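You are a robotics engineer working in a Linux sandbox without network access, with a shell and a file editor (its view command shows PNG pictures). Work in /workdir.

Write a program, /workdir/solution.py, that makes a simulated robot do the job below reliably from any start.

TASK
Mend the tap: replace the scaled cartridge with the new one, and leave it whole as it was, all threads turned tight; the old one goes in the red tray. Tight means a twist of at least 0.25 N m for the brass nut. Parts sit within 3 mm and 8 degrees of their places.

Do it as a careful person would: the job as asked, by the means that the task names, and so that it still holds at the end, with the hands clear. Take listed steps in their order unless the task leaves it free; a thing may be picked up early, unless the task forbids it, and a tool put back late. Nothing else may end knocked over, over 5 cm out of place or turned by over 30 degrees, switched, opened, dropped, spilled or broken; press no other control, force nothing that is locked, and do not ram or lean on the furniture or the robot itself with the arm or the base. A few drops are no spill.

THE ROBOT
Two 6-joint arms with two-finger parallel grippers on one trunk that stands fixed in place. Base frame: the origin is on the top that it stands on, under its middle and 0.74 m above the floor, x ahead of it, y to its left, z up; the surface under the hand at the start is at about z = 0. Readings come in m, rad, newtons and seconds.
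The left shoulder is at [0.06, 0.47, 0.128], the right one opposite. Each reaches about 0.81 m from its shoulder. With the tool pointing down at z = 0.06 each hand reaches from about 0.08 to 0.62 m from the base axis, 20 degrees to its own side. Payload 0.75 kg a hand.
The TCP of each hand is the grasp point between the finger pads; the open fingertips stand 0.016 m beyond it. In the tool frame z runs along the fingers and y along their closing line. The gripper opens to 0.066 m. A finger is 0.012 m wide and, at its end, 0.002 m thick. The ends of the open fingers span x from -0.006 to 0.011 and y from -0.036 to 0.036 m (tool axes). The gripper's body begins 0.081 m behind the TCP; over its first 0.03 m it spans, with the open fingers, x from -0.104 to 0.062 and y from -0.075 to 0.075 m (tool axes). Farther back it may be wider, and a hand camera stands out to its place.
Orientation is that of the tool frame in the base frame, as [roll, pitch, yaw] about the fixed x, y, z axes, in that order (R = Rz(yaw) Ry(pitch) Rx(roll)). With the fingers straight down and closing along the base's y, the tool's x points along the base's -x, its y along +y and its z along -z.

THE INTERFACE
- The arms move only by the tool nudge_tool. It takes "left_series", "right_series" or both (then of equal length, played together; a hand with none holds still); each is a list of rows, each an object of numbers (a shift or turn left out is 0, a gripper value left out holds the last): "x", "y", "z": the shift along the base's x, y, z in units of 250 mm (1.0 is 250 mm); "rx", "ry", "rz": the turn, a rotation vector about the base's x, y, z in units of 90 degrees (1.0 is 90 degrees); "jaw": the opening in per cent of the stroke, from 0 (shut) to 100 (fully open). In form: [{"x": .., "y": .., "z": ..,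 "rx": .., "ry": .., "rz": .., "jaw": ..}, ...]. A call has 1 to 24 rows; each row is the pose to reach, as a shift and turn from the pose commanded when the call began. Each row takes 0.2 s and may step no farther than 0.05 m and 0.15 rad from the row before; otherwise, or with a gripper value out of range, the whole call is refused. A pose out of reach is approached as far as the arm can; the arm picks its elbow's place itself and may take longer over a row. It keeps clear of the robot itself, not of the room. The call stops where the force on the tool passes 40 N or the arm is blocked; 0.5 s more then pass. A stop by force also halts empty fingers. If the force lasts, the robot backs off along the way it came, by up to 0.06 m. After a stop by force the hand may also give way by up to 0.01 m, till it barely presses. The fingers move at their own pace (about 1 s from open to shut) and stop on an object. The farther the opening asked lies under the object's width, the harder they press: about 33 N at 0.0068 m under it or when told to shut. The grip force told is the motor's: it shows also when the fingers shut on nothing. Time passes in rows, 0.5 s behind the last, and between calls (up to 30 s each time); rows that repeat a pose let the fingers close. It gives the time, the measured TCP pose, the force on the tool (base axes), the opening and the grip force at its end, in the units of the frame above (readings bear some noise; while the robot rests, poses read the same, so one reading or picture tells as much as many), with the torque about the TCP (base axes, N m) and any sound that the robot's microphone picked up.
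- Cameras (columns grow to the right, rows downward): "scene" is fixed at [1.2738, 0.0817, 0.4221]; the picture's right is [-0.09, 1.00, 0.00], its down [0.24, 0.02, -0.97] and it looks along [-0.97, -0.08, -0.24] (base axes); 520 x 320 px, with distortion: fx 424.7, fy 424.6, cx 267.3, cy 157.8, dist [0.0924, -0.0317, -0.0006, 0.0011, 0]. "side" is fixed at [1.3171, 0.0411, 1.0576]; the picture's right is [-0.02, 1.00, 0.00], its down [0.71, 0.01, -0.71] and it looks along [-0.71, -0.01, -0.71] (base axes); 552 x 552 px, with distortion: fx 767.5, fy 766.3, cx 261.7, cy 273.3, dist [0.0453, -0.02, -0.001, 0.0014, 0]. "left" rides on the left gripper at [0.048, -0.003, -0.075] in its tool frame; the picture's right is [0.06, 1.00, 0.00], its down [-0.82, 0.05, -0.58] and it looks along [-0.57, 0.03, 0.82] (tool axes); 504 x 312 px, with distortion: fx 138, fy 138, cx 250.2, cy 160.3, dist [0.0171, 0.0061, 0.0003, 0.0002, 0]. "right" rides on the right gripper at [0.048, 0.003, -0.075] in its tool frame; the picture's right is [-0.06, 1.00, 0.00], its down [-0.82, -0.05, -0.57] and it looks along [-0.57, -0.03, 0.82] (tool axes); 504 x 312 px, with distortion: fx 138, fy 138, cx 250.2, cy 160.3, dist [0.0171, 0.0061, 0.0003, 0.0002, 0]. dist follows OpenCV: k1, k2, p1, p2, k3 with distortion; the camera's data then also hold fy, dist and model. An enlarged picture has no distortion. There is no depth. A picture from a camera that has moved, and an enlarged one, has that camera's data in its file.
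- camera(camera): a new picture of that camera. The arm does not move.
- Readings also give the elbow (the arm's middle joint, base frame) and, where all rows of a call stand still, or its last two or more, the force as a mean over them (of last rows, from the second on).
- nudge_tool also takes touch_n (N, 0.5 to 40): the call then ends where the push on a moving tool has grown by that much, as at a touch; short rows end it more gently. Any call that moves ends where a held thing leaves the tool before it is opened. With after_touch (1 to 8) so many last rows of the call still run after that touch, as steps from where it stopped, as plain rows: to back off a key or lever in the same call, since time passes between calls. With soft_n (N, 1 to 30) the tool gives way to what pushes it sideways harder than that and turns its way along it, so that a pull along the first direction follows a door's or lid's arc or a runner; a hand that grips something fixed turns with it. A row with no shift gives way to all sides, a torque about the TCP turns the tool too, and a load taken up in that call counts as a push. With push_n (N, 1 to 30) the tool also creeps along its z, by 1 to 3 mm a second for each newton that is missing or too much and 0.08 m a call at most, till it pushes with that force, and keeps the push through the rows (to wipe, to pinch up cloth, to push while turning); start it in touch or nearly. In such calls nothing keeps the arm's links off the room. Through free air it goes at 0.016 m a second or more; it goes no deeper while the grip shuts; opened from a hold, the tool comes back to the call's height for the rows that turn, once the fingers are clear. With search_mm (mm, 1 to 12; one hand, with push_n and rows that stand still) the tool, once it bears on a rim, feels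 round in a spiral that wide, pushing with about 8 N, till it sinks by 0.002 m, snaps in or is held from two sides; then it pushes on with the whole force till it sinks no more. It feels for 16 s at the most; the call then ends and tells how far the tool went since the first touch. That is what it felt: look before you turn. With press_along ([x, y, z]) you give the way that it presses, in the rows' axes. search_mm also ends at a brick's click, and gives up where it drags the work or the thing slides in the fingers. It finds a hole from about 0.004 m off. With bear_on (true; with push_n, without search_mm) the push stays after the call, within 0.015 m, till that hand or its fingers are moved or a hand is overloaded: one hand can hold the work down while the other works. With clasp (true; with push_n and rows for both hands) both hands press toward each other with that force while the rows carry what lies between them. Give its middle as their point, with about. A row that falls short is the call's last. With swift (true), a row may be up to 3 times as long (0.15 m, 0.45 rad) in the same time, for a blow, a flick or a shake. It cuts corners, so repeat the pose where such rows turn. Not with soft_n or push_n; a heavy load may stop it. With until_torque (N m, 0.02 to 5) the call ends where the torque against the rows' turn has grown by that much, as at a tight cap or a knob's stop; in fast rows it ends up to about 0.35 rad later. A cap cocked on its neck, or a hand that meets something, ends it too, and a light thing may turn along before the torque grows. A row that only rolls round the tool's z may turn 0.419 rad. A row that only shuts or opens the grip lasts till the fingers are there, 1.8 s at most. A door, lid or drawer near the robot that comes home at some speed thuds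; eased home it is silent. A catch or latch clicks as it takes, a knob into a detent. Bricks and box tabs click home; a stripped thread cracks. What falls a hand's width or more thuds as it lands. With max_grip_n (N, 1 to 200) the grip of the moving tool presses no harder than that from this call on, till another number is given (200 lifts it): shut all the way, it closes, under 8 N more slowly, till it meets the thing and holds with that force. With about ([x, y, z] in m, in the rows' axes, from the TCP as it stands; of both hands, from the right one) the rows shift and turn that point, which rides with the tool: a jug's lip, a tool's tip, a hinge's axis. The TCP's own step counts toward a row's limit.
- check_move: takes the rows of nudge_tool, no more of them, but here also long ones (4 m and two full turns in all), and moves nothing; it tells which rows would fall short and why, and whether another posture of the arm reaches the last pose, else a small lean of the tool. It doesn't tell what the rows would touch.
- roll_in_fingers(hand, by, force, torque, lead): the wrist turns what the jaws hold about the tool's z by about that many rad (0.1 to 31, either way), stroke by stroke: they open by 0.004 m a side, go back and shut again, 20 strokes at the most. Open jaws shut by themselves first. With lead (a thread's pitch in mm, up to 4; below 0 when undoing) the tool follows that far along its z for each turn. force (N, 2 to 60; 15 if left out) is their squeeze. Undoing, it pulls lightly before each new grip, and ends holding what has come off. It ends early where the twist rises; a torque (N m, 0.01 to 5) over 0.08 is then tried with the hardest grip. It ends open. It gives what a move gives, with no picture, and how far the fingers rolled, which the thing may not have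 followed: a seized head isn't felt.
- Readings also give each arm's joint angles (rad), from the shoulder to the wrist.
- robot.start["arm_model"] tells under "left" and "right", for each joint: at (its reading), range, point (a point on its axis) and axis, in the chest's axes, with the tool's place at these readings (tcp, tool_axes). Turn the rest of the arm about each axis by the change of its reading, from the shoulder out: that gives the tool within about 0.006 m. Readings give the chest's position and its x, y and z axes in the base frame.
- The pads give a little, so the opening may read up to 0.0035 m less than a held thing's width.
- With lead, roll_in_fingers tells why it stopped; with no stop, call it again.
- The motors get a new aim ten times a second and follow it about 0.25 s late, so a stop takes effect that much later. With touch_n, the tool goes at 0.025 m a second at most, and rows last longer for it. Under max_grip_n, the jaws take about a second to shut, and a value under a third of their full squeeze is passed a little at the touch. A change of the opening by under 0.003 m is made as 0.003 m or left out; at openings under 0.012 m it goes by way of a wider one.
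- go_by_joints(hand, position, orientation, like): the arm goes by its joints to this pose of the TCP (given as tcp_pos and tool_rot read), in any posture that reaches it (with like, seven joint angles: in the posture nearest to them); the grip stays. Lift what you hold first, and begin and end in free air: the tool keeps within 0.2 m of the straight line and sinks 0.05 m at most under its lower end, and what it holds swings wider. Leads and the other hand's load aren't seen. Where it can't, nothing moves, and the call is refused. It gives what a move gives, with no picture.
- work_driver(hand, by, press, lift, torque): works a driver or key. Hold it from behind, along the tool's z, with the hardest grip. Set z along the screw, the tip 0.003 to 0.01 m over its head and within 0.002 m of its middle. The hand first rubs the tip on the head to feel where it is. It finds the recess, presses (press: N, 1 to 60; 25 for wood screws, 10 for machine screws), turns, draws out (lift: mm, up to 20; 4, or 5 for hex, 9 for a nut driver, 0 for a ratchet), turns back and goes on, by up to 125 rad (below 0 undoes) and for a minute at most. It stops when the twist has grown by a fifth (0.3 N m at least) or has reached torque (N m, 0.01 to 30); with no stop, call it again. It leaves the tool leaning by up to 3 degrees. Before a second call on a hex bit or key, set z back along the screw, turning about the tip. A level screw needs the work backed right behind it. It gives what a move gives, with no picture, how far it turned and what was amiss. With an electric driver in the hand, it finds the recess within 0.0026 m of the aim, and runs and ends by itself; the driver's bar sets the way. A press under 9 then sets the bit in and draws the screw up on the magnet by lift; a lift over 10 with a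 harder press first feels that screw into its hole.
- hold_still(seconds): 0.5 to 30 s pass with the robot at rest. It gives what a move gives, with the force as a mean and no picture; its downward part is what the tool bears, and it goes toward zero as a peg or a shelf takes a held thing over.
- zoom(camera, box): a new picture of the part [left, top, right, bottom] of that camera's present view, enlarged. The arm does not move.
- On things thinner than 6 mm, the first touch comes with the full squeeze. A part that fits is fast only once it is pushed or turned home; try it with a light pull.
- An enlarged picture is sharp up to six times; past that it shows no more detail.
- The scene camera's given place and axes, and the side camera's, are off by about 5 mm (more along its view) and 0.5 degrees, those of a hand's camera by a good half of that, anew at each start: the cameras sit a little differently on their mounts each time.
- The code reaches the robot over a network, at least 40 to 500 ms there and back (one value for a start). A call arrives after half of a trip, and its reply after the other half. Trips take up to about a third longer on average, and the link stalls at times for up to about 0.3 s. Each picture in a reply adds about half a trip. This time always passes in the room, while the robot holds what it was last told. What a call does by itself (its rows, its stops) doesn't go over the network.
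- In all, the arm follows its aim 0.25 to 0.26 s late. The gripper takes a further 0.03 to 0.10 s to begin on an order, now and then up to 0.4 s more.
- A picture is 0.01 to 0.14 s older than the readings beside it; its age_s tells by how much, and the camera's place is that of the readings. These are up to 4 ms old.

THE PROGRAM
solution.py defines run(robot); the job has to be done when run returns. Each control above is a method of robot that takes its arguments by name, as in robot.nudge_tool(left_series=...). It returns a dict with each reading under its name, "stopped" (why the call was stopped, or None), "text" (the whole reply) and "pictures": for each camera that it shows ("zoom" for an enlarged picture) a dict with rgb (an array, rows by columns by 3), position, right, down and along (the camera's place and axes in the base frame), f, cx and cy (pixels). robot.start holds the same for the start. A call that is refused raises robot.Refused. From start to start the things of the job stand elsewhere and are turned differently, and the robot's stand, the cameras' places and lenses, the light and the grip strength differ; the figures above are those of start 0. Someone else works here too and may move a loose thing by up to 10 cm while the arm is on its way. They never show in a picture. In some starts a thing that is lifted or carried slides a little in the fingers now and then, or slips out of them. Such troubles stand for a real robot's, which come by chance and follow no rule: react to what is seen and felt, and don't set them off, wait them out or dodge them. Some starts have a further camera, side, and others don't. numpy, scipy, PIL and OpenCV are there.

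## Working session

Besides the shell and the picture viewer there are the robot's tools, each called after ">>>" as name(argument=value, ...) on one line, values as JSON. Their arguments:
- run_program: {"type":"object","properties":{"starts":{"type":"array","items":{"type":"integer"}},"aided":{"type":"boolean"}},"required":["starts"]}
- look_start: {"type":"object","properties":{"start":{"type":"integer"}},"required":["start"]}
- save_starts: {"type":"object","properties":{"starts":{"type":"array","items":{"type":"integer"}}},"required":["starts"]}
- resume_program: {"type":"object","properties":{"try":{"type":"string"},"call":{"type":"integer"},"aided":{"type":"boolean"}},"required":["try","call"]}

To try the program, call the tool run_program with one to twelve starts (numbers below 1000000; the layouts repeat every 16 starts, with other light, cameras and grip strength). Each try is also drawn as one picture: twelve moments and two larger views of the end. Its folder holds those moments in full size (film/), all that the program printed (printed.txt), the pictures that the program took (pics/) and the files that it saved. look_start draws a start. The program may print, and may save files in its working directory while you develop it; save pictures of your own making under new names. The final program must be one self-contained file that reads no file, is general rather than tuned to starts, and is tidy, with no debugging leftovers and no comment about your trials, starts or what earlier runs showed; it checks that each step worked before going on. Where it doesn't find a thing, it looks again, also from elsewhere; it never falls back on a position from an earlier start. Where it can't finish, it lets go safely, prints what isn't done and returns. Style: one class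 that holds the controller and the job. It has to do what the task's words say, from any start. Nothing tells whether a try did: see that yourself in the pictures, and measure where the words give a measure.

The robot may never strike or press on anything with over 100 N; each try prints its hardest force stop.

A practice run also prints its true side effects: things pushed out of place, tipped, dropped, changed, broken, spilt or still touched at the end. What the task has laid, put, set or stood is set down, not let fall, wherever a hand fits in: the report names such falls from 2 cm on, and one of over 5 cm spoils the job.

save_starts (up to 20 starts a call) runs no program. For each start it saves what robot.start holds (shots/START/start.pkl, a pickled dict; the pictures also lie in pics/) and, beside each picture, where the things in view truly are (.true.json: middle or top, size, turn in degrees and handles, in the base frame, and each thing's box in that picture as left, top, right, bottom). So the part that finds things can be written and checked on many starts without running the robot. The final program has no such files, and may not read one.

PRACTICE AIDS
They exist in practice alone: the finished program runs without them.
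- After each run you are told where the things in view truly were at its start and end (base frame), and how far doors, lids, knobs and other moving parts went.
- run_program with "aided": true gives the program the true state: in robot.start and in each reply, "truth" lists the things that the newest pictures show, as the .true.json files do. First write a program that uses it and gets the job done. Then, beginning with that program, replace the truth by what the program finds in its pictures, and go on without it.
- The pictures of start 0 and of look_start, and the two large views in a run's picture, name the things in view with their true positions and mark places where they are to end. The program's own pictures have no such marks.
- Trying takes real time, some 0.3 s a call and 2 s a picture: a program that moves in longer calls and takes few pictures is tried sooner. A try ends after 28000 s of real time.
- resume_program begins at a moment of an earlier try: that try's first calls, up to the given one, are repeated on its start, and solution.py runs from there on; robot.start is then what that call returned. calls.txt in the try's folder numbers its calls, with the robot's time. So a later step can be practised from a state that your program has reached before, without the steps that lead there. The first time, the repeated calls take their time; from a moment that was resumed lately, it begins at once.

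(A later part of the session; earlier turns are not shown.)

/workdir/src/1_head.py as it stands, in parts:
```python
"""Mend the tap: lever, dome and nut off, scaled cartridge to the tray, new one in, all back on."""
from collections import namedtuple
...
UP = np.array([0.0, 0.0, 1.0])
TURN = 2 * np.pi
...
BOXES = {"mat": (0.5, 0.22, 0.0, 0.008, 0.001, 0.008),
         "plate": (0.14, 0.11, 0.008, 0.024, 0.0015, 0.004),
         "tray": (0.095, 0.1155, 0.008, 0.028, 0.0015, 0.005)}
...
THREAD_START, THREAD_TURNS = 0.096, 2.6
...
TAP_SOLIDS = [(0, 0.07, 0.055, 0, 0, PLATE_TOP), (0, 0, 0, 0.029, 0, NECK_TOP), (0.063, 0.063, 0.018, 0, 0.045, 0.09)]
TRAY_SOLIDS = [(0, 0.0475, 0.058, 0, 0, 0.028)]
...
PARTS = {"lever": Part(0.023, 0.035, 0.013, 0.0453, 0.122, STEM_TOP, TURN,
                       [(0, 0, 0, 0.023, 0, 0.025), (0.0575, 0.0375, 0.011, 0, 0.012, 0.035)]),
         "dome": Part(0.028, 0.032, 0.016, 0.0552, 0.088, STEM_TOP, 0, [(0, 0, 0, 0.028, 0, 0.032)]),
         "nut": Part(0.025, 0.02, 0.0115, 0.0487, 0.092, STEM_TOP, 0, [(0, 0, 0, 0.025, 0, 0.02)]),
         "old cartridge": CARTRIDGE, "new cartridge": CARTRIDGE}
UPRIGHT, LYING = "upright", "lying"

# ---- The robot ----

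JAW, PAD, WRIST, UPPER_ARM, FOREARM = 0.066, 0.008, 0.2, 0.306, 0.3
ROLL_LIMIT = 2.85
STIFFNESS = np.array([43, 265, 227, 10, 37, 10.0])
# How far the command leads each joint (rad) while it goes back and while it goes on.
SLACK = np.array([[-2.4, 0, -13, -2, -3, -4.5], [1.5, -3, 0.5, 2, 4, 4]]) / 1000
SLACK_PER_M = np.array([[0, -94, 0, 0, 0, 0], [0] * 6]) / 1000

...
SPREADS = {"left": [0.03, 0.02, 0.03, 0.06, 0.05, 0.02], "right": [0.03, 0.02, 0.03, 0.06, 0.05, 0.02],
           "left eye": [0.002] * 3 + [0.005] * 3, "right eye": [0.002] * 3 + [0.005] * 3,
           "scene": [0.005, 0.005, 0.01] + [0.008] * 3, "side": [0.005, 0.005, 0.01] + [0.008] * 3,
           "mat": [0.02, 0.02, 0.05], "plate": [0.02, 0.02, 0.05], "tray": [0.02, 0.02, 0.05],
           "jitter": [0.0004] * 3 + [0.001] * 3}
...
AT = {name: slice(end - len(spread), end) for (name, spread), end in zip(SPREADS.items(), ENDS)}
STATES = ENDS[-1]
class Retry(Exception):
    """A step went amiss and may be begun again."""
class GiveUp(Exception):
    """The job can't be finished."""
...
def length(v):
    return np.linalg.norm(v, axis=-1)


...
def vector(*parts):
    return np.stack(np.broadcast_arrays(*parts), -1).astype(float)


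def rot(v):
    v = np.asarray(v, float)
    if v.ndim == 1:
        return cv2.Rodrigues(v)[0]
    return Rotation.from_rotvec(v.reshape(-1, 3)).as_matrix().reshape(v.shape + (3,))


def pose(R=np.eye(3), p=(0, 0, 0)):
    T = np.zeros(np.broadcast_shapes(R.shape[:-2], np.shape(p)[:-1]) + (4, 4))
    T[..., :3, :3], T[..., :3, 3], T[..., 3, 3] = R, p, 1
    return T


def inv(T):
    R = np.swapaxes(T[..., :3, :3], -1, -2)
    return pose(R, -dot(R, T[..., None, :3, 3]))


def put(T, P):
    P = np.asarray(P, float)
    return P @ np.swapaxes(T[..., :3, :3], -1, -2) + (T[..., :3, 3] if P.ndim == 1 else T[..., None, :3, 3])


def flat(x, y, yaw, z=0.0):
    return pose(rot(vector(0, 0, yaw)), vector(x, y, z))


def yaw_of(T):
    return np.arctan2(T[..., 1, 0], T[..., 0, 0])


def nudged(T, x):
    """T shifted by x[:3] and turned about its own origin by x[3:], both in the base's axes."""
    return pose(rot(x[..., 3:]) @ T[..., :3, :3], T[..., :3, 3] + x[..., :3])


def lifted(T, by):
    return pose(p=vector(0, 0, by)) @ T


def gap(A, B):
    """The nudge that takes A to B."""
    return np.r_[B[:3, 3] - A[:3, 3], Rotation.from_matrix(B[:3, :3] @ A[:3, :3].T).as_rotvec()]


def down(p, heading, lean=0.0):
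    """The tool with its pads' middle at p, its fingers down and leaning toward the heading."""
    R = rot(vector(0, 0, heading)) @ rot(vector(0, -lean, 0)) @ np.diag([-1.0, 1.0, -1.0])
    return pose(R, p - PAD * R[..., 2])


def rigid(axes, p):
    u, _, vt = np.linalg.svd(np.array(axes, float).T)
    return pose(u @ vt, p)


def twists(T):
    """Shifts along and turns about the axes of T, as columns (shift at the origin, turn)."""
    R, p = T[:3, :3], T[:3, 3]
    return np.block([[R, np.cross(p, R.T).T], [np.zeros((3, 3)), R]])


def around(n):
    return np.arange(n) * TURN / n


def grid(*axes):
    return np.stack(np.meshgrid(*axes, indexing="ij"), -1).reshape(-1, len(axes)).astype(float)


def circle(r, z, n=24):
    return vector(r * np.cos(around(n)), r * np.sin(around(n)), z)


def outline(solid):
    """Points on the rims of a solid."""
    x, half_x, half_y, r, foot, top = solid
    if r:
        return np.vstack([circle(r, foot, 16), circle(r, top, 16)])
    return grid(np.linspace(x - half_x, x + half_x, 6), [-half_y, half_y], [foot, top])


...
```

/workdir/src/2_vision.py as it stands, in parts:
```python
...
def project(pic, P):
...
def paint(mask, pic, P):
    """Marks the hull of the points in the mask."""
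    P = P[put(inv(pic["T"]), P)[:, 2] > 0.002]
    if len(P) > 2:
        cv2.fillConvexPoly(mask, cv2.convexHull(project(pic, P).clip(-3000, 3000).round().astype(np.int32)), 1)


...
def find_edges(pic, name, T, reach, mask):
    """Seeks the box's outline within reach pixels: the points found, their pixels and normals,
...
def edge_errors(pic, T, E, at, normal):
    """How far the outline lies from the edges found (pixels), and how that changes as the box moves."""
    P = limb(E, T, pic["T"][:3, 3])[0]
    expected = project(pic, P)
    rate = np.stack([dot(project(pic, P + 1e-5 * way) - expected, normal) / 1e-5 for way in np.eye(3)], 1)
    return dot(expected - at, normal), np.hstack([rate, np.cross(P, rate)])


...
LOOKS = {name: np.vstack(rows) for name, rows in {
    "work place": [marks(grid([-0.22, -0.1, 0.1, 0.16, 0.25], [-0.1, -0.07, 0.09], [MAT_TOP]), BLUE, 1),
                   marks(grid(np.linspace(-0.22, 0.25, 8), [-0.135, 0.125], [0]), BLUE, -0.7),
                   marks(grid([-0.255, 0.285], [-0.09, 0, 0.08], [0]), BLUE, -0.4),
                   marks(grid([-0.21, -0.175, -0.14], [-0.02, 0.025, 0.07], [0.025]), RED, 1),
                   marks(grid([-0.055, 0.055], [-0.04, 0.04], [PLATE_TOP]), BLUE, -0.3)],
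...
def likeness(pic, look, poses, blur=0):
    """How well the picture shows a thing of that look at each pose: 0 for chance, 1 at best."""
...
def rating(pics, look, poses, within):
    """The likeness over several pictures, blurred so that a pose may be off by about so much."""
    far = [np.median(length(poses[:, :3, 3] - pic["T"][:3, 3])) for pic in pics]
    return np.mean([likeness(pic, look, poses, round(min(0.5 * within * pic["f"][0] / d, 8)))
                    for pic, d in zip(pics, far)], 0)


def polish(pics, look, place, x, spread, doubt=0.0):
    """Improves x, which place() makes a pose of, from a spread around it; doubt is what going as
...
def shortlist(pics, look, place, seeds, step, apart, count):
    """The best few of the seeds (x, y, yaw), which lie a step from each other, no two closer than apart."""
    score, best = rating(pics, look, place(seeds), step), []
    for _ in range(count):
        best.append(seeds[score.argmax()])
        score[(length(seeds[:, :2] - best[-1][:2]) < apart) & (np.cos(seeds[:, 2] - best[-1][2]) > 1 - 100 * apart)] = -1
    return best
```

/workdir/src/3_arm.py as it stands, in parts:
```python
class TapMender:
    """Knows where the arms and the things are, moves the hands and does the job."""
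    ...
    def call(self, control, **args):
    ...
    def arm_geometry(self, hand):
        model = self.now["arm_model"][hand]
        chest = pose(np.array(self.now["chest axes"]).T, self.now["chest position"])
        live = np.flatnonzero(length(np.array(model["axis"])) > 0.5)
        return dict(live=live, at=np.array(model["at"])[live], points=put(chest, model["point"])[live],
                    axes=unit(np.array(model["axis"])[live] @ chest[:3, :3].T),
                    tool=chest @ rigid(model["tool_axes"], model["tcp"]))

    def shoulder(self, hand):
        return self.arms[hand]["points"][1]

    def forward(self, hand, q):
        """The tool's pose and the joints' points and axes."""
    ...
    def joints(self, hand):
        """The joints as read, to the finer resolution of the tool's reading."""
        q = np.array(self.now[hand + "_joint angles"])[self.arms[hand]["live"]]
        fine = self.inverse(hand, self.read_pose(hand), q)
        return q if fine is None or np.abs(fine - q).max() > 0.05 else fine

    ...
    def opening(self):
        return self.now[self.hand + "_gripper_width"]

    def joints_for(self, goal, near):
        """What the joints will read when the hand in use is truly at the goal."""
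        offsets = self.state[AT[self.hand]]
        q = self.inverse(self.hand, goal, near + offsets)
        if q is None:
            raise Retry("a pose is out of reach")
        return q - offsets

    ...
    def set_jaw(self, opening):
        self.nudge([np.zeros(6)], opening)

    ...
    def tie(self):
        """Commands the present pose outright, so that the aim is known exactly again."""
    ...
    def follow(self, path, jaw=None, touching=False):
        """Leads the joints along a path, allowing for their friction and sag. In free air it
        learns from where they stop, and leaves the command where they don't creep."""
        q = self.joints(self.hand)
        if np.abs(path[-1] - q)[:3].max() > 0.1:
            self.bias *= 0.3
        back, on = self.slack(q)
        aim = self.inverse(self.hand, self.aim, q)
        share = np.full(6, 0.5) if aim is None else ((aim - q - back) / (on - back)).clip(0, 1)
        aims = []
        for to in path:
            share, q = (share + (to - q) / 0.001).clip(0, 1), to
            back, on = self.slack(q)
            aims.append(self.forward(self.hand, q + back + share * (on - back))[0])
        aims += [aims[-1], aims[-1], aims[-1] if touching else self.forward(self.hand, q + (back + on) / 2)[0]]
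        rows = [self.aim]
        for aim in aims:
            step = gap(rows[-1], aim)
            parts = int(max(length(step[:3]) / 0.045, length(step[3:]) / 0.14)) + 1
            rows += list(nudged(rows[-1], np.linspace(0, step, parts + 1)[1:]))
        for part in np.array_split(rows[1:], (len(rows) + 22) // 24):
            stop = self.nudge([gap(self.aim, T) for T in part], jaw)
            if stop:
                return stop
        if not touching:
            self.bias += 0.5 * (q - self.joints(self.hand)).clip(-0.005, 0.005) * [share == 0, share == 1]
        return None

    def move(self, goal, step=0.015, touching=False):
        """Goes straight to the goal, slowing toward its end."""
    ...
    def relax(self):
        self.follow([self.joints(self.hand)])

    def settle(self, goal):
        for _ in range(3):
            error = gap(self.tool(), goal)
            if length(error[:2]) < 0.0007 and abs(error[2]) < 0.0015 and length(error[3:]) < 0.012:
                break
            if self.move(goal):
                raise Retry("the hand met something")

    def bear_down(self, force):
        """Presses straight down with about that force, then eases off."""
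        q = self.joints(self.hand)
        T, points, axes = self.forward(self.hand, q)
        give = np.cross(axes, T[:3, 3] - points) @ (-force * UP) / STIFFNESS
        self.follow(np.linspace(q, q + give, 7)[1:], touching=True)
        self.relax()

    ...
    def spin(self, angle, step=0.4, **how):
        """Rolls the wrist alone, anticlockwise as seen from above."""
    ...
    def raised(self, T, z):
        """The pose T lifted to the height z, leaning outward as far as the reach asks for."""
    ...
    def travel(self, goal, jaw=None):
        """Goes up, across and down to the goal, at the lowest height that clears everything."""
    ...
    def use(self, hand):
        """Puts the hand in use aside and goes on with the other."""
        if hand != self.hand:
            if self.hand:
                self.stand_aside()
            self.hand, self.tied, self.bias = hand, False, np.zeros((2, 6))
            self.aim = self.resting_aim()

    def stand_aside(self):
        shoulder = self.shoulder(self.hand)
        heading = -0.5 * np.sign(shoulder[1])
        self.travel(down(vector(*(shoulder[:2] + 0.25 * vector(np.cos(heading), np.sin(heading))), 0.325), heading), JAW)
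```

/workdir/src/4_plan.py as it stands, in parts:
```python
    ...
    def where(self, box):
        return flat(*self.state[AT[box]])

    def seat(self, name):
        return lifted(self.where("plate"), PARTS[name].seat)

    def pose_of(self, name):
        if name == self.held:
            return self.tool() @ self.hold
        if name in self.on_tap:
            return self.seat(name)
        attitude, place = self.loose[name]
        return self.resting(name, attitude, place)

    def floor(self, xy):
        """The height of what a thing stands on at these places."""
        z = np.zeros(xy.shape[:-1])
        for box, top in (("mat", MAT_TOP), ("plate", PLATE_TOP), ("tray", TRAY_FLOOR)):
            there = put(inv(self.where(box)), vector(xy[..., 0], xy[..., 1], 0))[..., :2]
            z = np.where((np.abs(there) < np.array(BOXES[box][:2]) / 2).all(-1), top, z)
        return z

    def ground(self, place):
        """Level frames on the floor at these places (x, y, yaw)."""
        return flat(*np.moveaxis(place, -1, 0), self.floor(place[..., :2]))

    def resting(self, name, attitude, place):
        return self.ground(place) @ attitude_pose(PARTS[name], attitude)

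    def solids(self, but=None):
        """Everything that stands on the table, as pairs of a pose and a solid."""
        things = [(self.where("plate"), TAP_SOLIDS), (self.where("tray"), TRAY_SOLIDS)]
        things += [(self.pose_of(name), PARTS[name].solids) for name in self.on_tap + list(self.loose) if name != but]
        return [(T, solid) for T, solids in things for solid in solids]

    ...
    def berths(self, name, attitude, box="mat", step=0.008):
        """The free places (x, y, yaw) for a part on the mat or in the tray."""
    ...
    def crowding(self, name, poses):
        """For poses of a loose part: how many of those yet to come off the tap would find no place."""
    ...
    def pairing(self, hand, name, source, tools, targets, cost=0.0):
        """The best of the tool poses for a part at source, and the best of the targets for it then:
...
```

```bash
cd /workdir/src && sed -i 's|(len(rows) + 22) // 24)|(len(rows) + 20) // 22)|' 3_arm.py && cat > 5_see.py <<'EOF'

    # ---- Seeing ----

    @staticmethod
    def given_pose(shot):
        return rigid([shot["right"], shot["down"], shot["along"]], shot["position"])

    def picture(self, camera, shot):
        rgb = np.asarray(shot["rgb"], np.float32)
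        f, c = np.array([shot["f"], shot.get("fy", shot["f"])]), np.array([shot["cx"], shot["cy"]]) - 0.5
        pic = dict(camera=camera, rgb=rgb, f=f, c=c, dist=np.array(shot.get("dist", np.zeros(5)), float),
                   field=1.3 * ((np.maximum(c, rgb.shape[1::-1] - c) / f) ** 2).sum(), given=self.given_pose(shot))
        if camera in self.arms:
            pic.update(q=self.joints(camera), opening=self.now[camera + "_gripper_width"])
        self.place_camera(pic, self.state)
        pic["mask"] = self.hidden(pic, [])
        return pic

    def look(self, camera):
        return self.picture(camera, self.call("camera", camera=camera)["pictures"][camera])

    def close_up(self, camera, point, radius):
        """An enlarged picture of what lies within that radius of the point."""
        wide = self.picture(camera, self.shots[camera])
        size = np.array(wide["rgb"].shape[1::-1])
        uv = project(wide, point + radius * np.vstack([np.eye(3), -np.eye(3)]))
        half = size * np.clip((np.ptp(uv, axis=0) / size).max(), 0.18, 1) / 2
        middle = ((uv.min(0) + uv.max(0)) / 2).clip(half, size - half)
        box = np.r_[middle - half, middle + half].round().astype(int).tolist()
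        return self.picture(camera, self.call("zoom", camera=camera, box=box)["pictures"]["zoom"])

    def place_camera(self, pic, state):
        """Sets the picture's camera pose by that state; gives how it moves with the state."""
        camera, moves = pic["camera"], np.zeros((6, STATES))
        if camera in self.arms:
            tool, points, axes = self.forward(camera, pic["q"] + state[AT[camera]])
            eye = state[AT[camera + " eye"]]
            pic["tool"] = nudged(tool, state[AT["jitter"]])
            pic["T"] = pic["tool"] @ self.mount[camera] @ pose(rot(eye[3:]), eye[:3])
            moves[:, AT[camera]] = np.vstack([np.cross(points, axes).T, axes.T])
            moves[:, AT[camera + " eye"]] = twists(pic["T"])
            moves[:, AT["jitter"]] = twists(pose(p=tool[:3, 3]))
        else:
            pic["T"] = pic["given"] @ pose(rot(state[AT[camera]][3:]), state[AT[camera]][:3])
            moves[:, AT[camera]] = twists(pic["T"])
        return moves

    @staticmethod
    def hidden(pic, solids):
        """A mask of what the fingers and these solids cover."""
        mask = np.zeros(pic["rgb"].shape[:2], np.uint8)
        for T, solid in solids:
            paint(mask, pic, put(T, outline(solid)))
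        if "tool" in pic:
            for side in (-1, 1):
                paint(mask, pic, put(pic["tool"], (FINGER + [0, pic["opening"] / 2, 0]) * [1, side, 1]))
        return mask

    def register(self, pic, reaches=(10, 5, 3)):
        """Corrects the state by the boxes' edges in a picture, sought within so many pixels in turn.
        Gives, for each box, how many edge points agree and how many were in view."""
        camera, before, cov = pic["camera"], self.state, self.cov.copy()
        cov[AT["jitter"], AT["jitter"]] = np.diag(SPREADS["jitter"]) ** 2
        if camera in self.arms:
            moved = np.abs(pic["q"] - self.last_joints[camera])[:5].sum()
            cov[AT[camera], AT[camera]] += np.eye(6) * 0.002 ** 2 * moved
            self.last_joints[camera] = pic["q"]
        tall = [(T, solid) for T, solid in self.solids() if solid not in (TAP_SOLIDS[0], TRAY_SOLIDS[0])]
        tall += [(self.pose_of(self.held), solid) for solid in PARTS[self.held].solids] if self.held else []
        state, agreed = before.copy(), {}
        for reach in reaches:
            self.place_camera(pic, state)
            mask = cv2.dilate(self.hidden(pic, tall), np.ones((5, 5)))
            edges = {box: find_edges(pic, box, flat(*state[AT[box]]), reach, mask) for box in BOXES}
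            for spread in np.maximum(reach / np.array([3, 6, 9]) - 0.3, 0.4):
                moves = self.place_camera(pic, state)
                H, b = np.zeros((STATES, STATES)), np.zeros(STATES)
                for box, (E, at, normal, in_view) in edges.items():
                    agreed[box] = 0, in_view
                    if len(E) < 6:
                        continue
                    T, side = flat(*state[AT[box]]), E[:, 10].astype(int)
                    error, rate = edge_errors(pic, T, E, at, normal)
                    J = -rate @ moves
                    J[:, AT[box]] += rate @ twists(pose(p=T[:3, 3]))[:, [0, 1, 5]]
                    shared = np.bincount(side)[side] * (0.18 if box == "tray" else 0.03)
                    weight = 1 / (1 + (error / (1.5 * spread)) ** 2) / (spread ** 2 + shared)
                    H += J.T @ (J * weight[:, None])
                    b += J.T @ (weight * (J @ (state - before) - error))
                    agreed[box] = int((np.abs(error) < 1).sum()), in_view
                after = np.linalg.solve(np.eye(STATES) + cov @ H, cov)
                state = before + after @ b
        state[AT["jitter"]] = after[AT["jitter"], :] = after[:, AT["jitter"]] = 0
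        self.state, self.cov = state, (after + after.T) / 2
        self.place_camera(pic, state)
        return agreed

    def doubt(self, box, shift, turn):
        """Allows that a box may have moved by about so much."""
        self.cov[AT[box], AT[box]] += np.diag([shift, shift, turn]) ** 2

    def see(self):
        """A new picture from the hand in use, by which the hand finds where it is."""
        pic = self.look(self.hand)
        self.register(pic)
        return pic

    def fixed_cameras(self):
        return [camera for camera in self.shots if camera not in self.arms]

    def find_work_place(self, pics):
        """Finds the mat with the tap and the tray on it; tells whether it did."""
        def place(x):
            return flat(*x.T)

        look, seeds = LOOKS["work place"], grid(np.arange(0.1, 0.7, 0.025), np.arange(-0.5, 0.5, 0.025), around(48))
        score, x = max((polish(pics, look, place, seed, [0.012, 0.012, 0.06])
                        for seed in shortlist(pics, look, place, seeds, 0.02, 0.05, 3)), key=lambda found: found[0])
        for box, middle in (("plate", [0, 0, 0]), ("mat", [0.015, -0.005, 0]), ("tray", [-0.175, 0.025, 0])):
            self.state[AT[box]] = np.r_[put(flat(*x), middle)[:2], x[2]]
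        return score > 0.4

    def spot(self, name, pics, seeds, step, count):
        """The likeliest rests of a loose part among these places, as (likeness, attitude, place)."""
        found = []
        for attitude in (UPRIGHT, LYING) if "cartridge" in name else (UPRIGHT,):
            def place(x):
                return self.resting(name, attitude, x)

            period = TURN if attitude == LYING else PARTS[name].period
            yaws = np.arange(0, period + 1e-9, max(0.2, 20 * step))
            tried = vector(*seeds.T[:, :, None], yaws).reshape(-1, 3)
            for seed in shortlist(pics, LOOKS[name], place, tried, step, 5 * step, count):
                score, x = polish(pics, LOOKS[name], place, seed, [0.7 * step, 0.7 * step, 0.2 * (period > 0)])
                found.append((score, attitude, x))
        return sorted(found, key=lambda rest: -rest[0])

    def examine(self, name, camera, xy, radius):
        """Looks closely for a loose part within that radius of xy; keeps its place and gives its likeness."""
        part = PARTS[name]
        point = np.r_[xy, self.floor(xy) + part.height / 2]
        pic = self.close_up(camera, point, radius + (0.07 if name == "lever" else 0.035))
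        far = length(point - pic["T"][:3, 3])
        pic["mask"] = self.hidden(pic, [(T, solid) for T, solid in self.solids(name) if solid[5] > 0.03
                                        and length(T[:3, 3] + solid[5] * UP - pic["T"][:3, 3]) < far])
        offsets = np.arange(-radius, radius + 1e-9, 0.002)
        return self.spot(name, [pic], xy + grid(offsets, offsets), 0.002, 2)[0]

    def locate(self, name):
        """Finds a loose part anew from the hand over it; tells whether it is about where it was."""
        self.see()
        score, attitude, place = self.examine(name, self.hand, self.loose[name][1][:2], 0.012)
        if score > SURE:
            self.loose[name] = attitude, place
        return score > SURE

    def check_hold(self):
        """Raises Retry if what was held is gone from the fingers."""
        if self.held and self.opening() < self.held_width - 0.004:
            name, self.held = self.held, None
            raise Retry(f"the {name} slipped out of the fingers")

    def measure_hold(self):
        """Sees how the held part sits between the fingers."""
        self.check_hold()
        pic = self.close_up(self.hand, put(self.pose_of(self.held), PARTS[self.held].height * 0.7 * UP), 0.035)

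        def holds(x):
            return pose(rot(vector(0, x[:, 2], 0)), vector(x[:, 0], 0, x[:, 1] + PAD)) @ pose(p=-PAD * UP) @ self.hold

        score, x = polish([pic], LOOKS[self.held], lambda x: pic["tool"] @ holds(x), np.zeros(3), [0.002, 0.003, 0.04], 0.003)
        if score > SURE:
            self.hold = holds(x[None])[0]
EOF
cat > 6_job.py <<'EOF'

    # ---- Handling ----

    def lookout(self, point, height, heading):
        """Goes to look at a point from above."""
        self.travel(self.raised(down(point * [1, 1, 0], heading), height), JAW)

    def bearing(self, hand, point):
        return np.arctan2(*(point - self.shoulder(hand))[1::-1])

    def survey(self):
        """Finds the work place, and has both hands learn where they truly are."""
        pics = {camera: self.picture(camera, shot) for camera, shot in self.shots.items()}
        fixed = [pics[camera] for camera in self.fixed_cameras()]
        if not self.find_work_place(fixed):
            raise GiveUp("the mat with the tap isn't seen")
        for pic in fixed:
            self.register(pic, (14, 7, 4, 3))
        tap = self.where("plate")[:3, 3]
        self.worker, helper = sorted(self.arms, key=lambda hand: length(self.shoulder(hand) - tap))
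        self.use(helper)
        self.use(self.worker)
        self.get_bearings(tap)

    def get_bearings(self, point):
        """Looks at the work place from well above a point, with the wrist rolled three ways."""
        for k, (height, roll) in enumerate(((0.26, 0), (0.24, 1.2), (0.22, -1.2))):
            self.lookout(point, height, self.bearing(self.hand, point) + roll)
            self.register(self.look(self.hand), (10, 5, 3) if k else (25, 14, 7, 4, 3))

    def close_on(self, name, tool):
        """Shuts the fingers on a part, for which they were sent to that pose, and takes it as held."""
        source = self.pose_of(name)
        self.set_jaw(0)
        lying = source[2, 2] < 0.5
        expected = 2 * PARTS[name].radius - 0.001 if lying else PARTS[name].width
        if abs(self.opening() - expected) > 0.0025:
            self.set_jaw(JAW)
            self.move(lifted(self.tool(), 0.03))
            raise Retry(f"the fingers didn't get the {name}")
        planned = inv(tool) @ source
        self.hold = nudged(planned, gap(planned, inv(self.tool()) @ source) * [1, 0, 1, 0, 1, 0])
        self.held, self.held_width = name, self.opening()
        self.loose.pop(name, None)

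    def let_go(self):
        """Opens the fingers where the part stands, and takes the hand up off it."""
        self.check_hold()
        self.relax()
        self.set_jaw(JAW)
        self.held = None
        self.move(self.raised(self.tool(), self.tool()[2, 3] + 0.035))

    def pick_up(self, name, tool):
        """Takes a loose part with that tool pose, after making sure of its place from close by."""
        attitude, place = self.loose[name]
        grasp = inv(self.ground(place)) @ tool
        top = self.floor(place[:2]) + (PARTS[name].height if attitude == UPRIGHT else 2 * PARTS[name].radius)
        self.travel(self.raised(tool, top + 0.035), JAW)
        tool = self.aim_at(name, grasp)
        self.move(self.raised(tool, top + 0.021))
        tool = self.aim_at(name, grasp)
        self.settle(tool)
        self.close_on(name, tool)
        self.move(lifted(self.tool(), 0.015))
        self.measure_hold()

    def aim_at(self, name, grasp):
        """The tool pose for a grasp of a loose part as it is seen now; raises Retry if the part has moved."""
        attitude, place = self.loose[name]
        if not self.locate(name):
            del self.loose[name]
            raise Retry(f"the {name} isn't where it was")
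        now, change = self.loose[name][0], self.loose[name][1] - place
        period = TURN if attitude == LYING else PARTS[name].period
        change[2] = (change[2] + period / 2) % period - period / 2 if period else 0
        self.loose[name] = now, place + change
        if now != attitude or length(change[:2]) > 0.006 or abs(change[2]) > 0.15:
            raise Retry(f"the {name} is to be taken another way")
        return self.ground(place + change) @ grasp

    def set_down(self, attitude, place):
        name, target = self.held, self.resting(self.held, attitude, place)
        self.travel(lifted(target, 0.012) @ inv(self.hold))
        self.see()
        self.measure_hold()
        self.move(lifted(target, -0.002) @ inv(self.hold), 0.006, touching=True)
        self.let_go()
        self.loose[name] = attitude, place

    def entries(self, name):
        """The poses from which a part can go down onto the tap."""
        part = PARTS[name]
        yaws = around(round(TURN / part.period) if part.period else 12)
        return self.where("plate") @ flat(0, 0, yaws, part.entry + 0.005)

    def way_to_tap(self, name):
        """How the working hand can carry a loose part straight to the tap: ease, tool pose, entry."""
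        attitude, place = self.loose[name]
        if attitude != UPRIGHT:
            return -np.inf, None, None
        tools = self.ground(place) @ self.grasps(name, UPRIGHT, STEEPEST[name])
        return self.pairing(self.worker, name, self.pose_of(name), tools, self.entries(name))

    def shift(self, name):
        """Sets a loose part where the working hand can take it, or else one step nearer to that."""
        attitude, place = self.loose[name]
        tools, source = self.ground(place) @ self.grasps(name, attitude, 0.9), self.pose_of(name)
        for goal in (UPRIGHT, attitude):
            places = self.berths(name, goal, step=0.016)
            poses, cost = self.resting(name, goal, places), self.drawback(name, goal, places)
            good = np.flatnonzero(cost < 1)
            ways = {hand: self.pairing(hand, name, source, tools, poses[good], cost[good]) for hand in self.arms}
            hand = max(ways, key=lambda hand: ways[hand][0] * (1.5 if hand == self.hand else 1))
            ease, tool, k = ways[hand]
            if ease > 0:
                self.take_over(hand, source[:3, 3])
                self.pick_up(name, tool)
                self.set_down(goal, places[good[k]])
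                return
        raise GiveUp(f"no hand can get at the {name}")

    def drawback(self, name, attitude, places):
        """How awkward these places are for what comes next: an upright part is to be taken by the
        working hand, a lying one to be taken at a slant from its top end. 1 means not at all."""
        if attitude == UPRIGHT:
            hands, grasps = [self.worker], self.grasps(name, UPRIGHT, STEEPEST[name])
        else:
            hands, grasps = self.arms, down(PARTS[name].radius * UP, np.array([0, np.pi]), np.array([-0.75, 0.75]))
        tools = self.ground(places)[:, None] @ grasps
        ease = np.max([self.ease(hand, tools, name).max(1) for hand in hands], 0)
        return np.where(ease > 0, 0.5 * (0.022 - ease) + 0.02 * self.crowding(name, self.resting(name, attitude, places)), 1)

    def take_over(self, hand, point):
        """Goes on with that hand, which first gets its bearings if it hasn't yet."""
        self.use(hand)
        if np.sqrt(self.cov[AT[hand], AT[hand]][0, 0]) > 0.01:
            self.get_bearings((point + self.where("mat")[:3, 3]) / 2)

    # ---- The steps of the job ----

    def make_ready(self, name):
        """Sees to it that a loose part stands where the working hand can take it to the tap."""
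        for _ in range(4):
            if name not in self.loose:
                self.search(name)
            way = self.way_to_tap(name)
            if way[0] > 0 and not self.crowding(name, self.pose_of(name)[None])[0]:
                return way
            self.shift(name)
        raise Retry(f"the {name} doesn't come within reach")

    def nut_grip(self, roll):
        tap = self.where("plate")[:3, 3]
        return down(tap + ((THREAD_START + PARTS["nut"].seat) / 2 + PARTS["nut"].grip) * UP, self.bearing(self.hand, tap) + roll)

    def reach_onto_tap(self, tool):
        """Brings the open fingers down around a part on the tap; the tool pose is in the tap's frame."""
        self.use(self.worker)
        self.travel(self.raised(self.where("plate") @ tool, tool[2, 3] + 0.045), JAW)
        self.see()
        self.move(self.raised(self.where("plate") @ tool, tool[2, 3] + 0.018))
        self.see()
        self.settle(self.where("plate") @ tool)

    def grip_nut(self, roll):
        """With the fingers around the nut, rolls the wrist there, centres them and shuts them."""
        self.spin(roll - self.roll())
        self.doubt("plate", 0.001, 0.01)
        self.see()
        self.settle(self.nut_grip(roll))
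        self.set_jaw(0)
        if abs(self.opening() - PARTS["nut"].width) > 0.0025:
            self.set_jaw(JAW)
            raise Retry("the fingers didn't get the nut")

    def release_nut(self):
        self.relax()
        self.set_jaw(JAW)
        if not self.tied:
            self.tie()

    def undo_nut(self):
        """Turns the nut stroke by stroke until a light pull lifts it."""
        self.reach_onto_tap(inv(self.where("plate")) @ self.nut_grip(0))
        for stroke in range(9):
            self.grip_nut(-ROLL_LIMIT)
            self.spin(2 * ROLL_LIMIT)
            if (stroke + 1) * 2 * ROLL_LIMIT > THREAD_TURNS * TURN:
                before = self.tool()
                self.move(lifted(before, 0.008), touching=True)
                if self.tool()[2, 3] - before[2, 3] > 0.003:
                    self.settle(before)
                    self.release_nut()
                    return
            self.release_nut()
        raise GiveUp("the nut doesn't come undone")

    def take_off(self, name):
        """Lifts a part off the tap and sets it down: the old cartridge in the tray, the others on the mat."""
        if name == "nut" and name in self.on_tap:
            self.undo_nut()
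        if name in self.on_tap:
            source, steep = self.seat(name), 0.15 * (name == "old cartridge")
            grasps = self.grasps(name, UPRIGHT, steep)
            places = self.berths(name, UPRIGHT, "tray" if name == "old cartridge" else "mat")
            poses = self.resting(name, UPRIGHT, places)
            cost = 0.02 * self.crowding(name, poses)
            if name == "old cartridge":
                cost += 0.1 * length(places[:, :2] - self.state[AT["tray"]][:2])
            entry = self.entries(name)[0]
            ease, tool, k = self.pairing(self.worker, name, entry, entry @ grasps, poses, cost)
            if ease < -0.005:
                raise GiveUp(f"there is no place for the {name}")
            tool = inv(self.where("plate")) @ source @ inv(entry) @ tool
            self.reach_onto_tap(tool)
            self.close_on(name, self.where("plate") @ tool)
            if name == "nut":
                self.hold = self.hold @ pose(p=(THREAD_START - PARTS[name].seat) * UP)
            self.draw_off(name)
            self.set_down(UPRIGHT, places[k])

    def draw_off(self, name):
        """Pulls the held part straight up until it is clear of the tap."""
        start = self.tool()
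        rise = PARTS[name].entry + 0.005 - self.pose_of(name)[2, 3]
        for extra in (0, 0.012, 0.024, 0.036):
            self.move(self.raised(start, start[2, 3] + rise + extra), 0.008, touching=True)
            self.check_hold()
            if self.tool()[2, 3] - start[2, 3] > rise - 0.004:
                self.on_tap.remove(name)
                self.doubt("plate", 0.001, 0.01)
                self.measure_hold()
                return
        self.let_go()
        raise Retry(f"the {name} doesn't come off")

    def lower(self, name, yaw):
        """Lowers the held part onto its seat, circling a little if it rests on a rim; gives how far
        above its seat it stays."""
        def goal(dx=0.0, dy=0.0, dz=0.0):
            return self.where("plate") @ flat(dx, dy, yaw, rest + dz) @ inv(self.hold)

        rest = THREAD_START if name == "nut" else PARTS[name].seat
        self.move(goal(dz=-0.003), 0.006, touching=True)
        self.check_hold()
        if self.pose_of(name)[2, 3] - rest > 0.0025:
            q = self.joints(self.hand)
            ring = np.vstack([circle(0.0015, -0.003, 8), circle(0.003, -0.003, 12), [[0, 0, -0.003]]])
            self.follow([self.joints_for(goal(*offset), q) for offset in ring], touching=True)
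        self.relax()
        self.check_hold()
        return self.pose_of(name)[2, 3] - rest

    def put_on(self, name):
        """Carries a loose part to the tap and sets it on its seat."""
        _, tool, k = self.make_ready(name)
        self.use(self.worker)
        self.pick_up(name, tool)
        yaw = yaw_of(inv(self.where("plate")) @ self.entries(name)[k])
        self.travel(self.entries(name)[k] @ inv(self.hold))
        for _ in range(3):
            for _ in range(2):
                self.see()
                self.measure_hold()
                self.settle(self.entries(name)[k] @ inv(self.hold))
            high = self.lower(name, yaw)
            if name == "new cartridge" and high < 0.008:
                high = self.find_key(name, yaw, high)
            if high < 0.003:
                break
            self.move(self.entries(name)[k] @ inv(self.hold))
        else:
            raise Retry(f"the {name} doesn't go onto its seat")
        if name == "lever":
            self.push_lever_home()
        self.let_go()
        self.on_tap.append(name)
        self.doubt("plate", 0.001, 0.01)

    def find_key(self, name, yaw, high):
        """The cartridge's feet straddle a rib only one way round: tries it a quarter turn on, and
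        keeps the way in which it sinks deeper. Gives how far above its seat it stays."""
        def pose_at(yaw):
            return self.where("plate") @ flat(0, 0, yaw, PARTS[name].seat + 0.01) @ inv(self.hold)

        def turn_to(now, then):
            self.move(pose_at(now))
            self.move(pose_at(then))
            return self.lower(name, then)

        other = max((yaw - TURN / 4, yaw + TURN / 4), key=lambda yaw: self.ease(self.hand, lifted(pose_at(yaw), 0.02)[None])[0])
        then = turn_to(yaw, other)
        if then < high - 0.002:
            return 0.0
        if then > high + 0.002 and turn_to(other, yaw) < then - 0.002:
            return 0.0
        return np.inf

    def push_lever_home(self):
        for force in (16, 24, 32):
            self.sounds = ""
            self.bear_down(force)
            if "snap" in self.sounds:
                return
        raise Retry("the lever doesn't snap on")

    def tighten_nut(self):
        """Turns the nut down until the twist rises, and again from a new grip to be sure."""
        self.reach_onto_tap(inv(self.where("plate")) @ self.nut_grip(0))
        turned, tight = 0.0, False
        for _ in range(9):
            self.grip_nut(ROLL_LIMIT)
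            start = self.roll()
            stop = self.spin(-2 * ROLL_LIMIT, 0.1 if tight else 0.25, until_torque=TIGHT)
            stroke = start - self.roll()
            turned += stroke
            self.release_nut()
            if stop and tight and stroke < 0.5:
                break
            tight = bool(stop)
        else:
            raise GiveUp("the nut doesn't come tight")
        self.move(self.raised(self.tool(), self.tool()[2, 3] + 0.045))

    def attempt(self, step, *args):
        """Runs a step, and begins it again, from a safe state, when it goes amiss."""
        for _ in range(8):
            try:
                self.free_hand()
                return step(*args)
            except Retry as trouble:
                print(f"{trouble}; trying again")
        raise GiveUp("it went amiss too often")

    def free_hand(self):
        """Sets down whatever the hand still holds."""
        if self.held in self.on_tap:
            self.let_go()
        elif self.held:
            name = self.held
            places = self.berths(name, UPRIGHT)
            self.set_down(UPRIGHT, places[self.ease(self.hand, self.resting(name, UPRIGHT, places) @ inv(self.hold)).argmax()])

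    def steps(self):
        return [("find the tap", self.survey),
                ("have the new cartridge at hand", self.make_ready, "new cartridge"),
                ("take the lever off", self.take_off, "lever"),
                ("take the dome off", self.take_off, "dome"),
                ("take the nut off", self.take_off, "nut"),
                ("put the old cartridge in the tray", self.take_off, "old cartridge"),
                ("fit the new cartridge", self.put_on, "new cartridge"),
                ("put the nut on", self.put_on, "nut"),
                ("tighten the nut", self.tighten_nut),
                ("put the dome on", self.put_on, "dome"),
                ("put the lever on", self.put_on, "lever"),
                ("take the hands away", self.stand_aside)]

    def mend(self):
        steps = self.steps()
        try:
            while steps:
                self.attempt(*steps[0][1:])
                steps.pop(0)
            print("The tap is mended.")
        except GiveUp as reason:
            print(f"Stopped: {reason}. Not done: {', '.join(step[0] for step in steps)}.")
            with suppress(Retry):
                self.free_hand()
                self.stand_aside()


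def run(robot):
    TapMender(robot).mend()
EOF
python3 - <<'EOF'
s=open('/workdir/src/1_head.py').read()
s=s.replace('''UPRIGHT, LYING = "upright", "lying"
''','''UPRIGHT, LYING = "upright", "lying"
# How far the hand may lean (rad) when it carries a part to the tap.
STEEPEST = {"lever": 0, "dome": 0.15, "nut": 0, "new cartridge": 0.45}
TIGHT = 0.4  # N m
SURE = 0.35  # the likeness from which a thing counts as seen
''')
s=s.replace('''ROLL_LIMIT = 2.85
''','''ROLL_LIMIT = 2.85
# The corners of a finger as the hand's camera sees it; y counts from its pad.
FINGER = np.array([[0.008, -0.001, 0.017], [0.008, 0.004, 0.017], [0.014, 0.02, -0.03], [0.018, 0.045, -0.06],
                   [-0.06, 0.07, -0.1], [-0.06, -0.001, -0.1], [-0.008, -0.001, 0.017]])
''')
open('/workdir/src/1_head.py','w').write(s)
EOF
cat > /workdir/build.sh <<'EOF'
#!/bin/bash
cd /workdir/src && cat 1_head.py 2_vision.py 3_arm.py 4_plan.py 5_see.py 6_job.py > ../dev/tap.py && python3 -c "import sys; sys.path.insert(0,'/workdir/dev'); import tap" && wc -l ../dev/tap.py
EOF
chmod +x /workdir/build.sh; /workdir/build.sh
cat > /workdir/dev/s1.py <<'EOF'
# offline: work place finding on the saved starts
import sys,pickle,glob,json,time; sys.path.insert(0,'/workdir/dev')
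from tap import *
np.set_printoptions(precision=1,suppress=True,linewidth=170)
class R:
    class Refused(Exception): pass
    def __init__(s,st): s.start=st
def load(n,side=True):
    st=pickle.load(open(f'/workdir/shots/{n}/start.pkl','rb'))
    if not side: st['pictures'].pop('side',None)
    tr={}
    for f in glob.glob(f'/workdir/shots/{n}/pics/*.true.json'):
        for t in json.load(open(f))['things']:
            if 'centre' in t: tr[t['name']]=t
    return TapMender(R(st)),tr
ALL=sorted(int(p.split('/')[-1]) for p in glob.glob('/workdir/shots/*') if glob.glob(p+'/start.pkl'))
if __name__=='__main__':
  for n in ALL:
    for side in (False,):
        b,tr=load(n,side); t=time.time()
        pics=[b.picture(c,b.shots[c]) for c in b.fixed_cameras()]
        ok=b.find_work_place(pics); true=np.r_[tr['cover dome']['centre'][:2],np.radians(tr['tap body']['yaw'])]
        sc=rating(pics,LOOKS['work place'],b.where('plate')[None],0)[0]
        e=lambda:((b.state[AT['plate']]-true+np.pi)%TURN-np.pi)*[1e3,1e3,57.3]
        e0=e(); f=[b.register(p,(14,7,4,3)) for p in pics]
        print(n,ok,'%.2f'%sc,e0,e(),f,'%.1fs'%(time.time()-t))
EOF
python3 /workdir/dev/s1.py
```

```text
1381 ../dev/tap.py
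0 True 0.79 [ 1.9 -4.9 -0.3] [-3.9 -4.3 -0.4] [{'mat': (125, 144), 'plate': (73, 75), 'tray': (84, 84)}] 0.8s
1 True 0.81 [-8.4  4.5 -0.7] [-11.4   3.4  -0.4] [{'mat': (129, 147), 'plate': (88, 82), 'tray': (84, 84)}] 0.8s
2 True 0.91 [15.1  7.9 -0.6] [ 5.3  6.3 -1. ] [{'mat': (120, 138), 'plate': (78, 75), 'tray': (84, 84)}] 0.8s
3 True 0.74 [17.   3.4  0.3] [ 0.5 -3.4 -0.4] [{'mat': (122, 142), 'plate': (68, 66), 'tray': (84, 84)}] 0.8s
4 True 0.77 [18.8 10.2  1.4] [14.3  3.5  0.8] [{'mat': (89, 107), 'plate': (55, 52), 'tray': (60, 59)}] 0.8s
5 True 0.52 [2.2 4.3 0.3] [-3.8  2.4 -0.1] [{'mat': (149, 156), 'plate': (39, 52), 'tray': (33, 36)}] 0.8s
6 True 0.61 [ -59.2 -276.7 -116.9] [ -59.2 -276.7 -116.9] [{'mat': (31, 154), 'plate': (0, 73), 'tray': (33, 84)}] 0.8s
8 True 0.70 [ 264.6 -269.9 -170.1] [ 264.6 -269.9 -170.1] [{'mat': (10, 88), 'plate': (0, 47), 'tray': (43, 76)}] 0.8s
9 True 0.84 [  1.9 -18.4   0.4] [ -0.3 -13.1   0.8] [{'mat': (145, 154), 'plate': (99, 95), 'tray': (79, 84)}] 0.8s
10 True 0.68 [ 197.5 -291.4  169.1] [ 197.5 -291.4  169.1] [{'mat': (0, 60), 'plate': (0, 30), 'tray': (64, 84)}] 0.8s
11 True 0.75 [ 2.1 -3.1 -1.2] [ 0.  -1.1 -0.6] [{'mat': (128, 141), 'plate': (89, 88), 'tray': (72, 84)}] 0.8s
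12 True 0.87 [-4.8 -4.7  3.3] [-9.3  1.5  0.5] [{'mat': (133, 149), 'plate': (89, 81), 'tray': (82, 84)}] 0.7s
13 True 0.89 [ 12.3 -11.9  -0.3] [-2.5 -4.3 -0.3] [{'mat': (123, 139), 'plate': (81, 71), 'tray': (84, 84)}] 0.7s
14 True 0.73 [ 102.8 -312.4  142.4] [ 102.8 -312.4  142.4] [{'mat': (3, 72), 'plate': (0, 55), 'tray': (11, 84)}] 0.7s
15 True 0.75 [10.8 -1.6 -2.4] [ 4.   0.7 -0.8] [{'mat': (125, 141), 'plate': (82, 79), 'tray': (82, 84)}] 0.8s
16 True 0.85 [-4.3 -3.  -0.6] [-3.1 -1.3 -0.4] [{'mat': (121, 138), 'plate': (94, 92), 'tray': (84, 84)}] 0.8s
17 True 0.88 [13.6 -7.9  1.8] [ 1.2 -5.8  0.2] [{'mat': (133, 149), 'plate': (93, 76), 'tray': (84, 84)}] 0.8s
20 True 0.70 [ 170.6 -316.8  165.9] [ 170.6 -316.8  165.9] [{'mat': (0, 67), 'plate': (0, 54), 'tray': (52, 84)}] 0.7s
21 True 0.70 [10.  -4.6 -0.6] [-2.3  0.2 -0.2] [{'mat': (126, 145), 'plate': (42, 35), 'tray': (53, 53)}] 0.7s
22 True 0.62 [ -9.9 -15.4   0.6] [ -9.5 -12.4   0.2] [{'mat': (128, 145), 'plate': (40, 47), 'tray': (54, 54)}] 0.8s
23 True 0.69 [-8.3  0.8  0.5] [-5.1 -6.5  0.4] [{'mat': (120, 139), 'plate': (54, 60), 'tray': (75, 74)}] 0.8s
25 True 0.93 [ 0.  -6.   0.8] [-4.4 -1.8  0.2] [{'mat': (148, 156), 'plate': (96, 83), 'tray': (65, 84)}] 0.8s
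31 True 0.73 [ 209.6 -309.1  170.2] [ 209.6 -309.1  170.2] [{'mat': (0, 52), 'plate': (0, 21), 'tray': (71, 84)}] 0.8s
37 True 0.86 [ 9.6 -7.9  0.4] [ 0.  -4.5  0.2] [{'mat': (127, 145), 'plate': (47, 47), 'tray': (59, 57)}] 0.8s
39 True 0.82 [-26.3   6.2  -0.6] [-15.5   4.1  -0.5] [{'mat': (131, 148), 'plate': (94, 90), 'tray': (84, 84)}] 0.8s
41 True 0.87 [-21.1  -8.    0.3] [-11.9  -6.   -0.2] [{'mat': (135, 149), 'plate': (96, 93), 'tray': (84, 84)}] 0.8s
55 True 0.72 [ 237.8 -271.5 -175.2] [ 237.8 -271.5 -175.2] [{'mat': (0, 55), 'plate': (0, 21), 'tray': (83, 84)}] 0.8s
```

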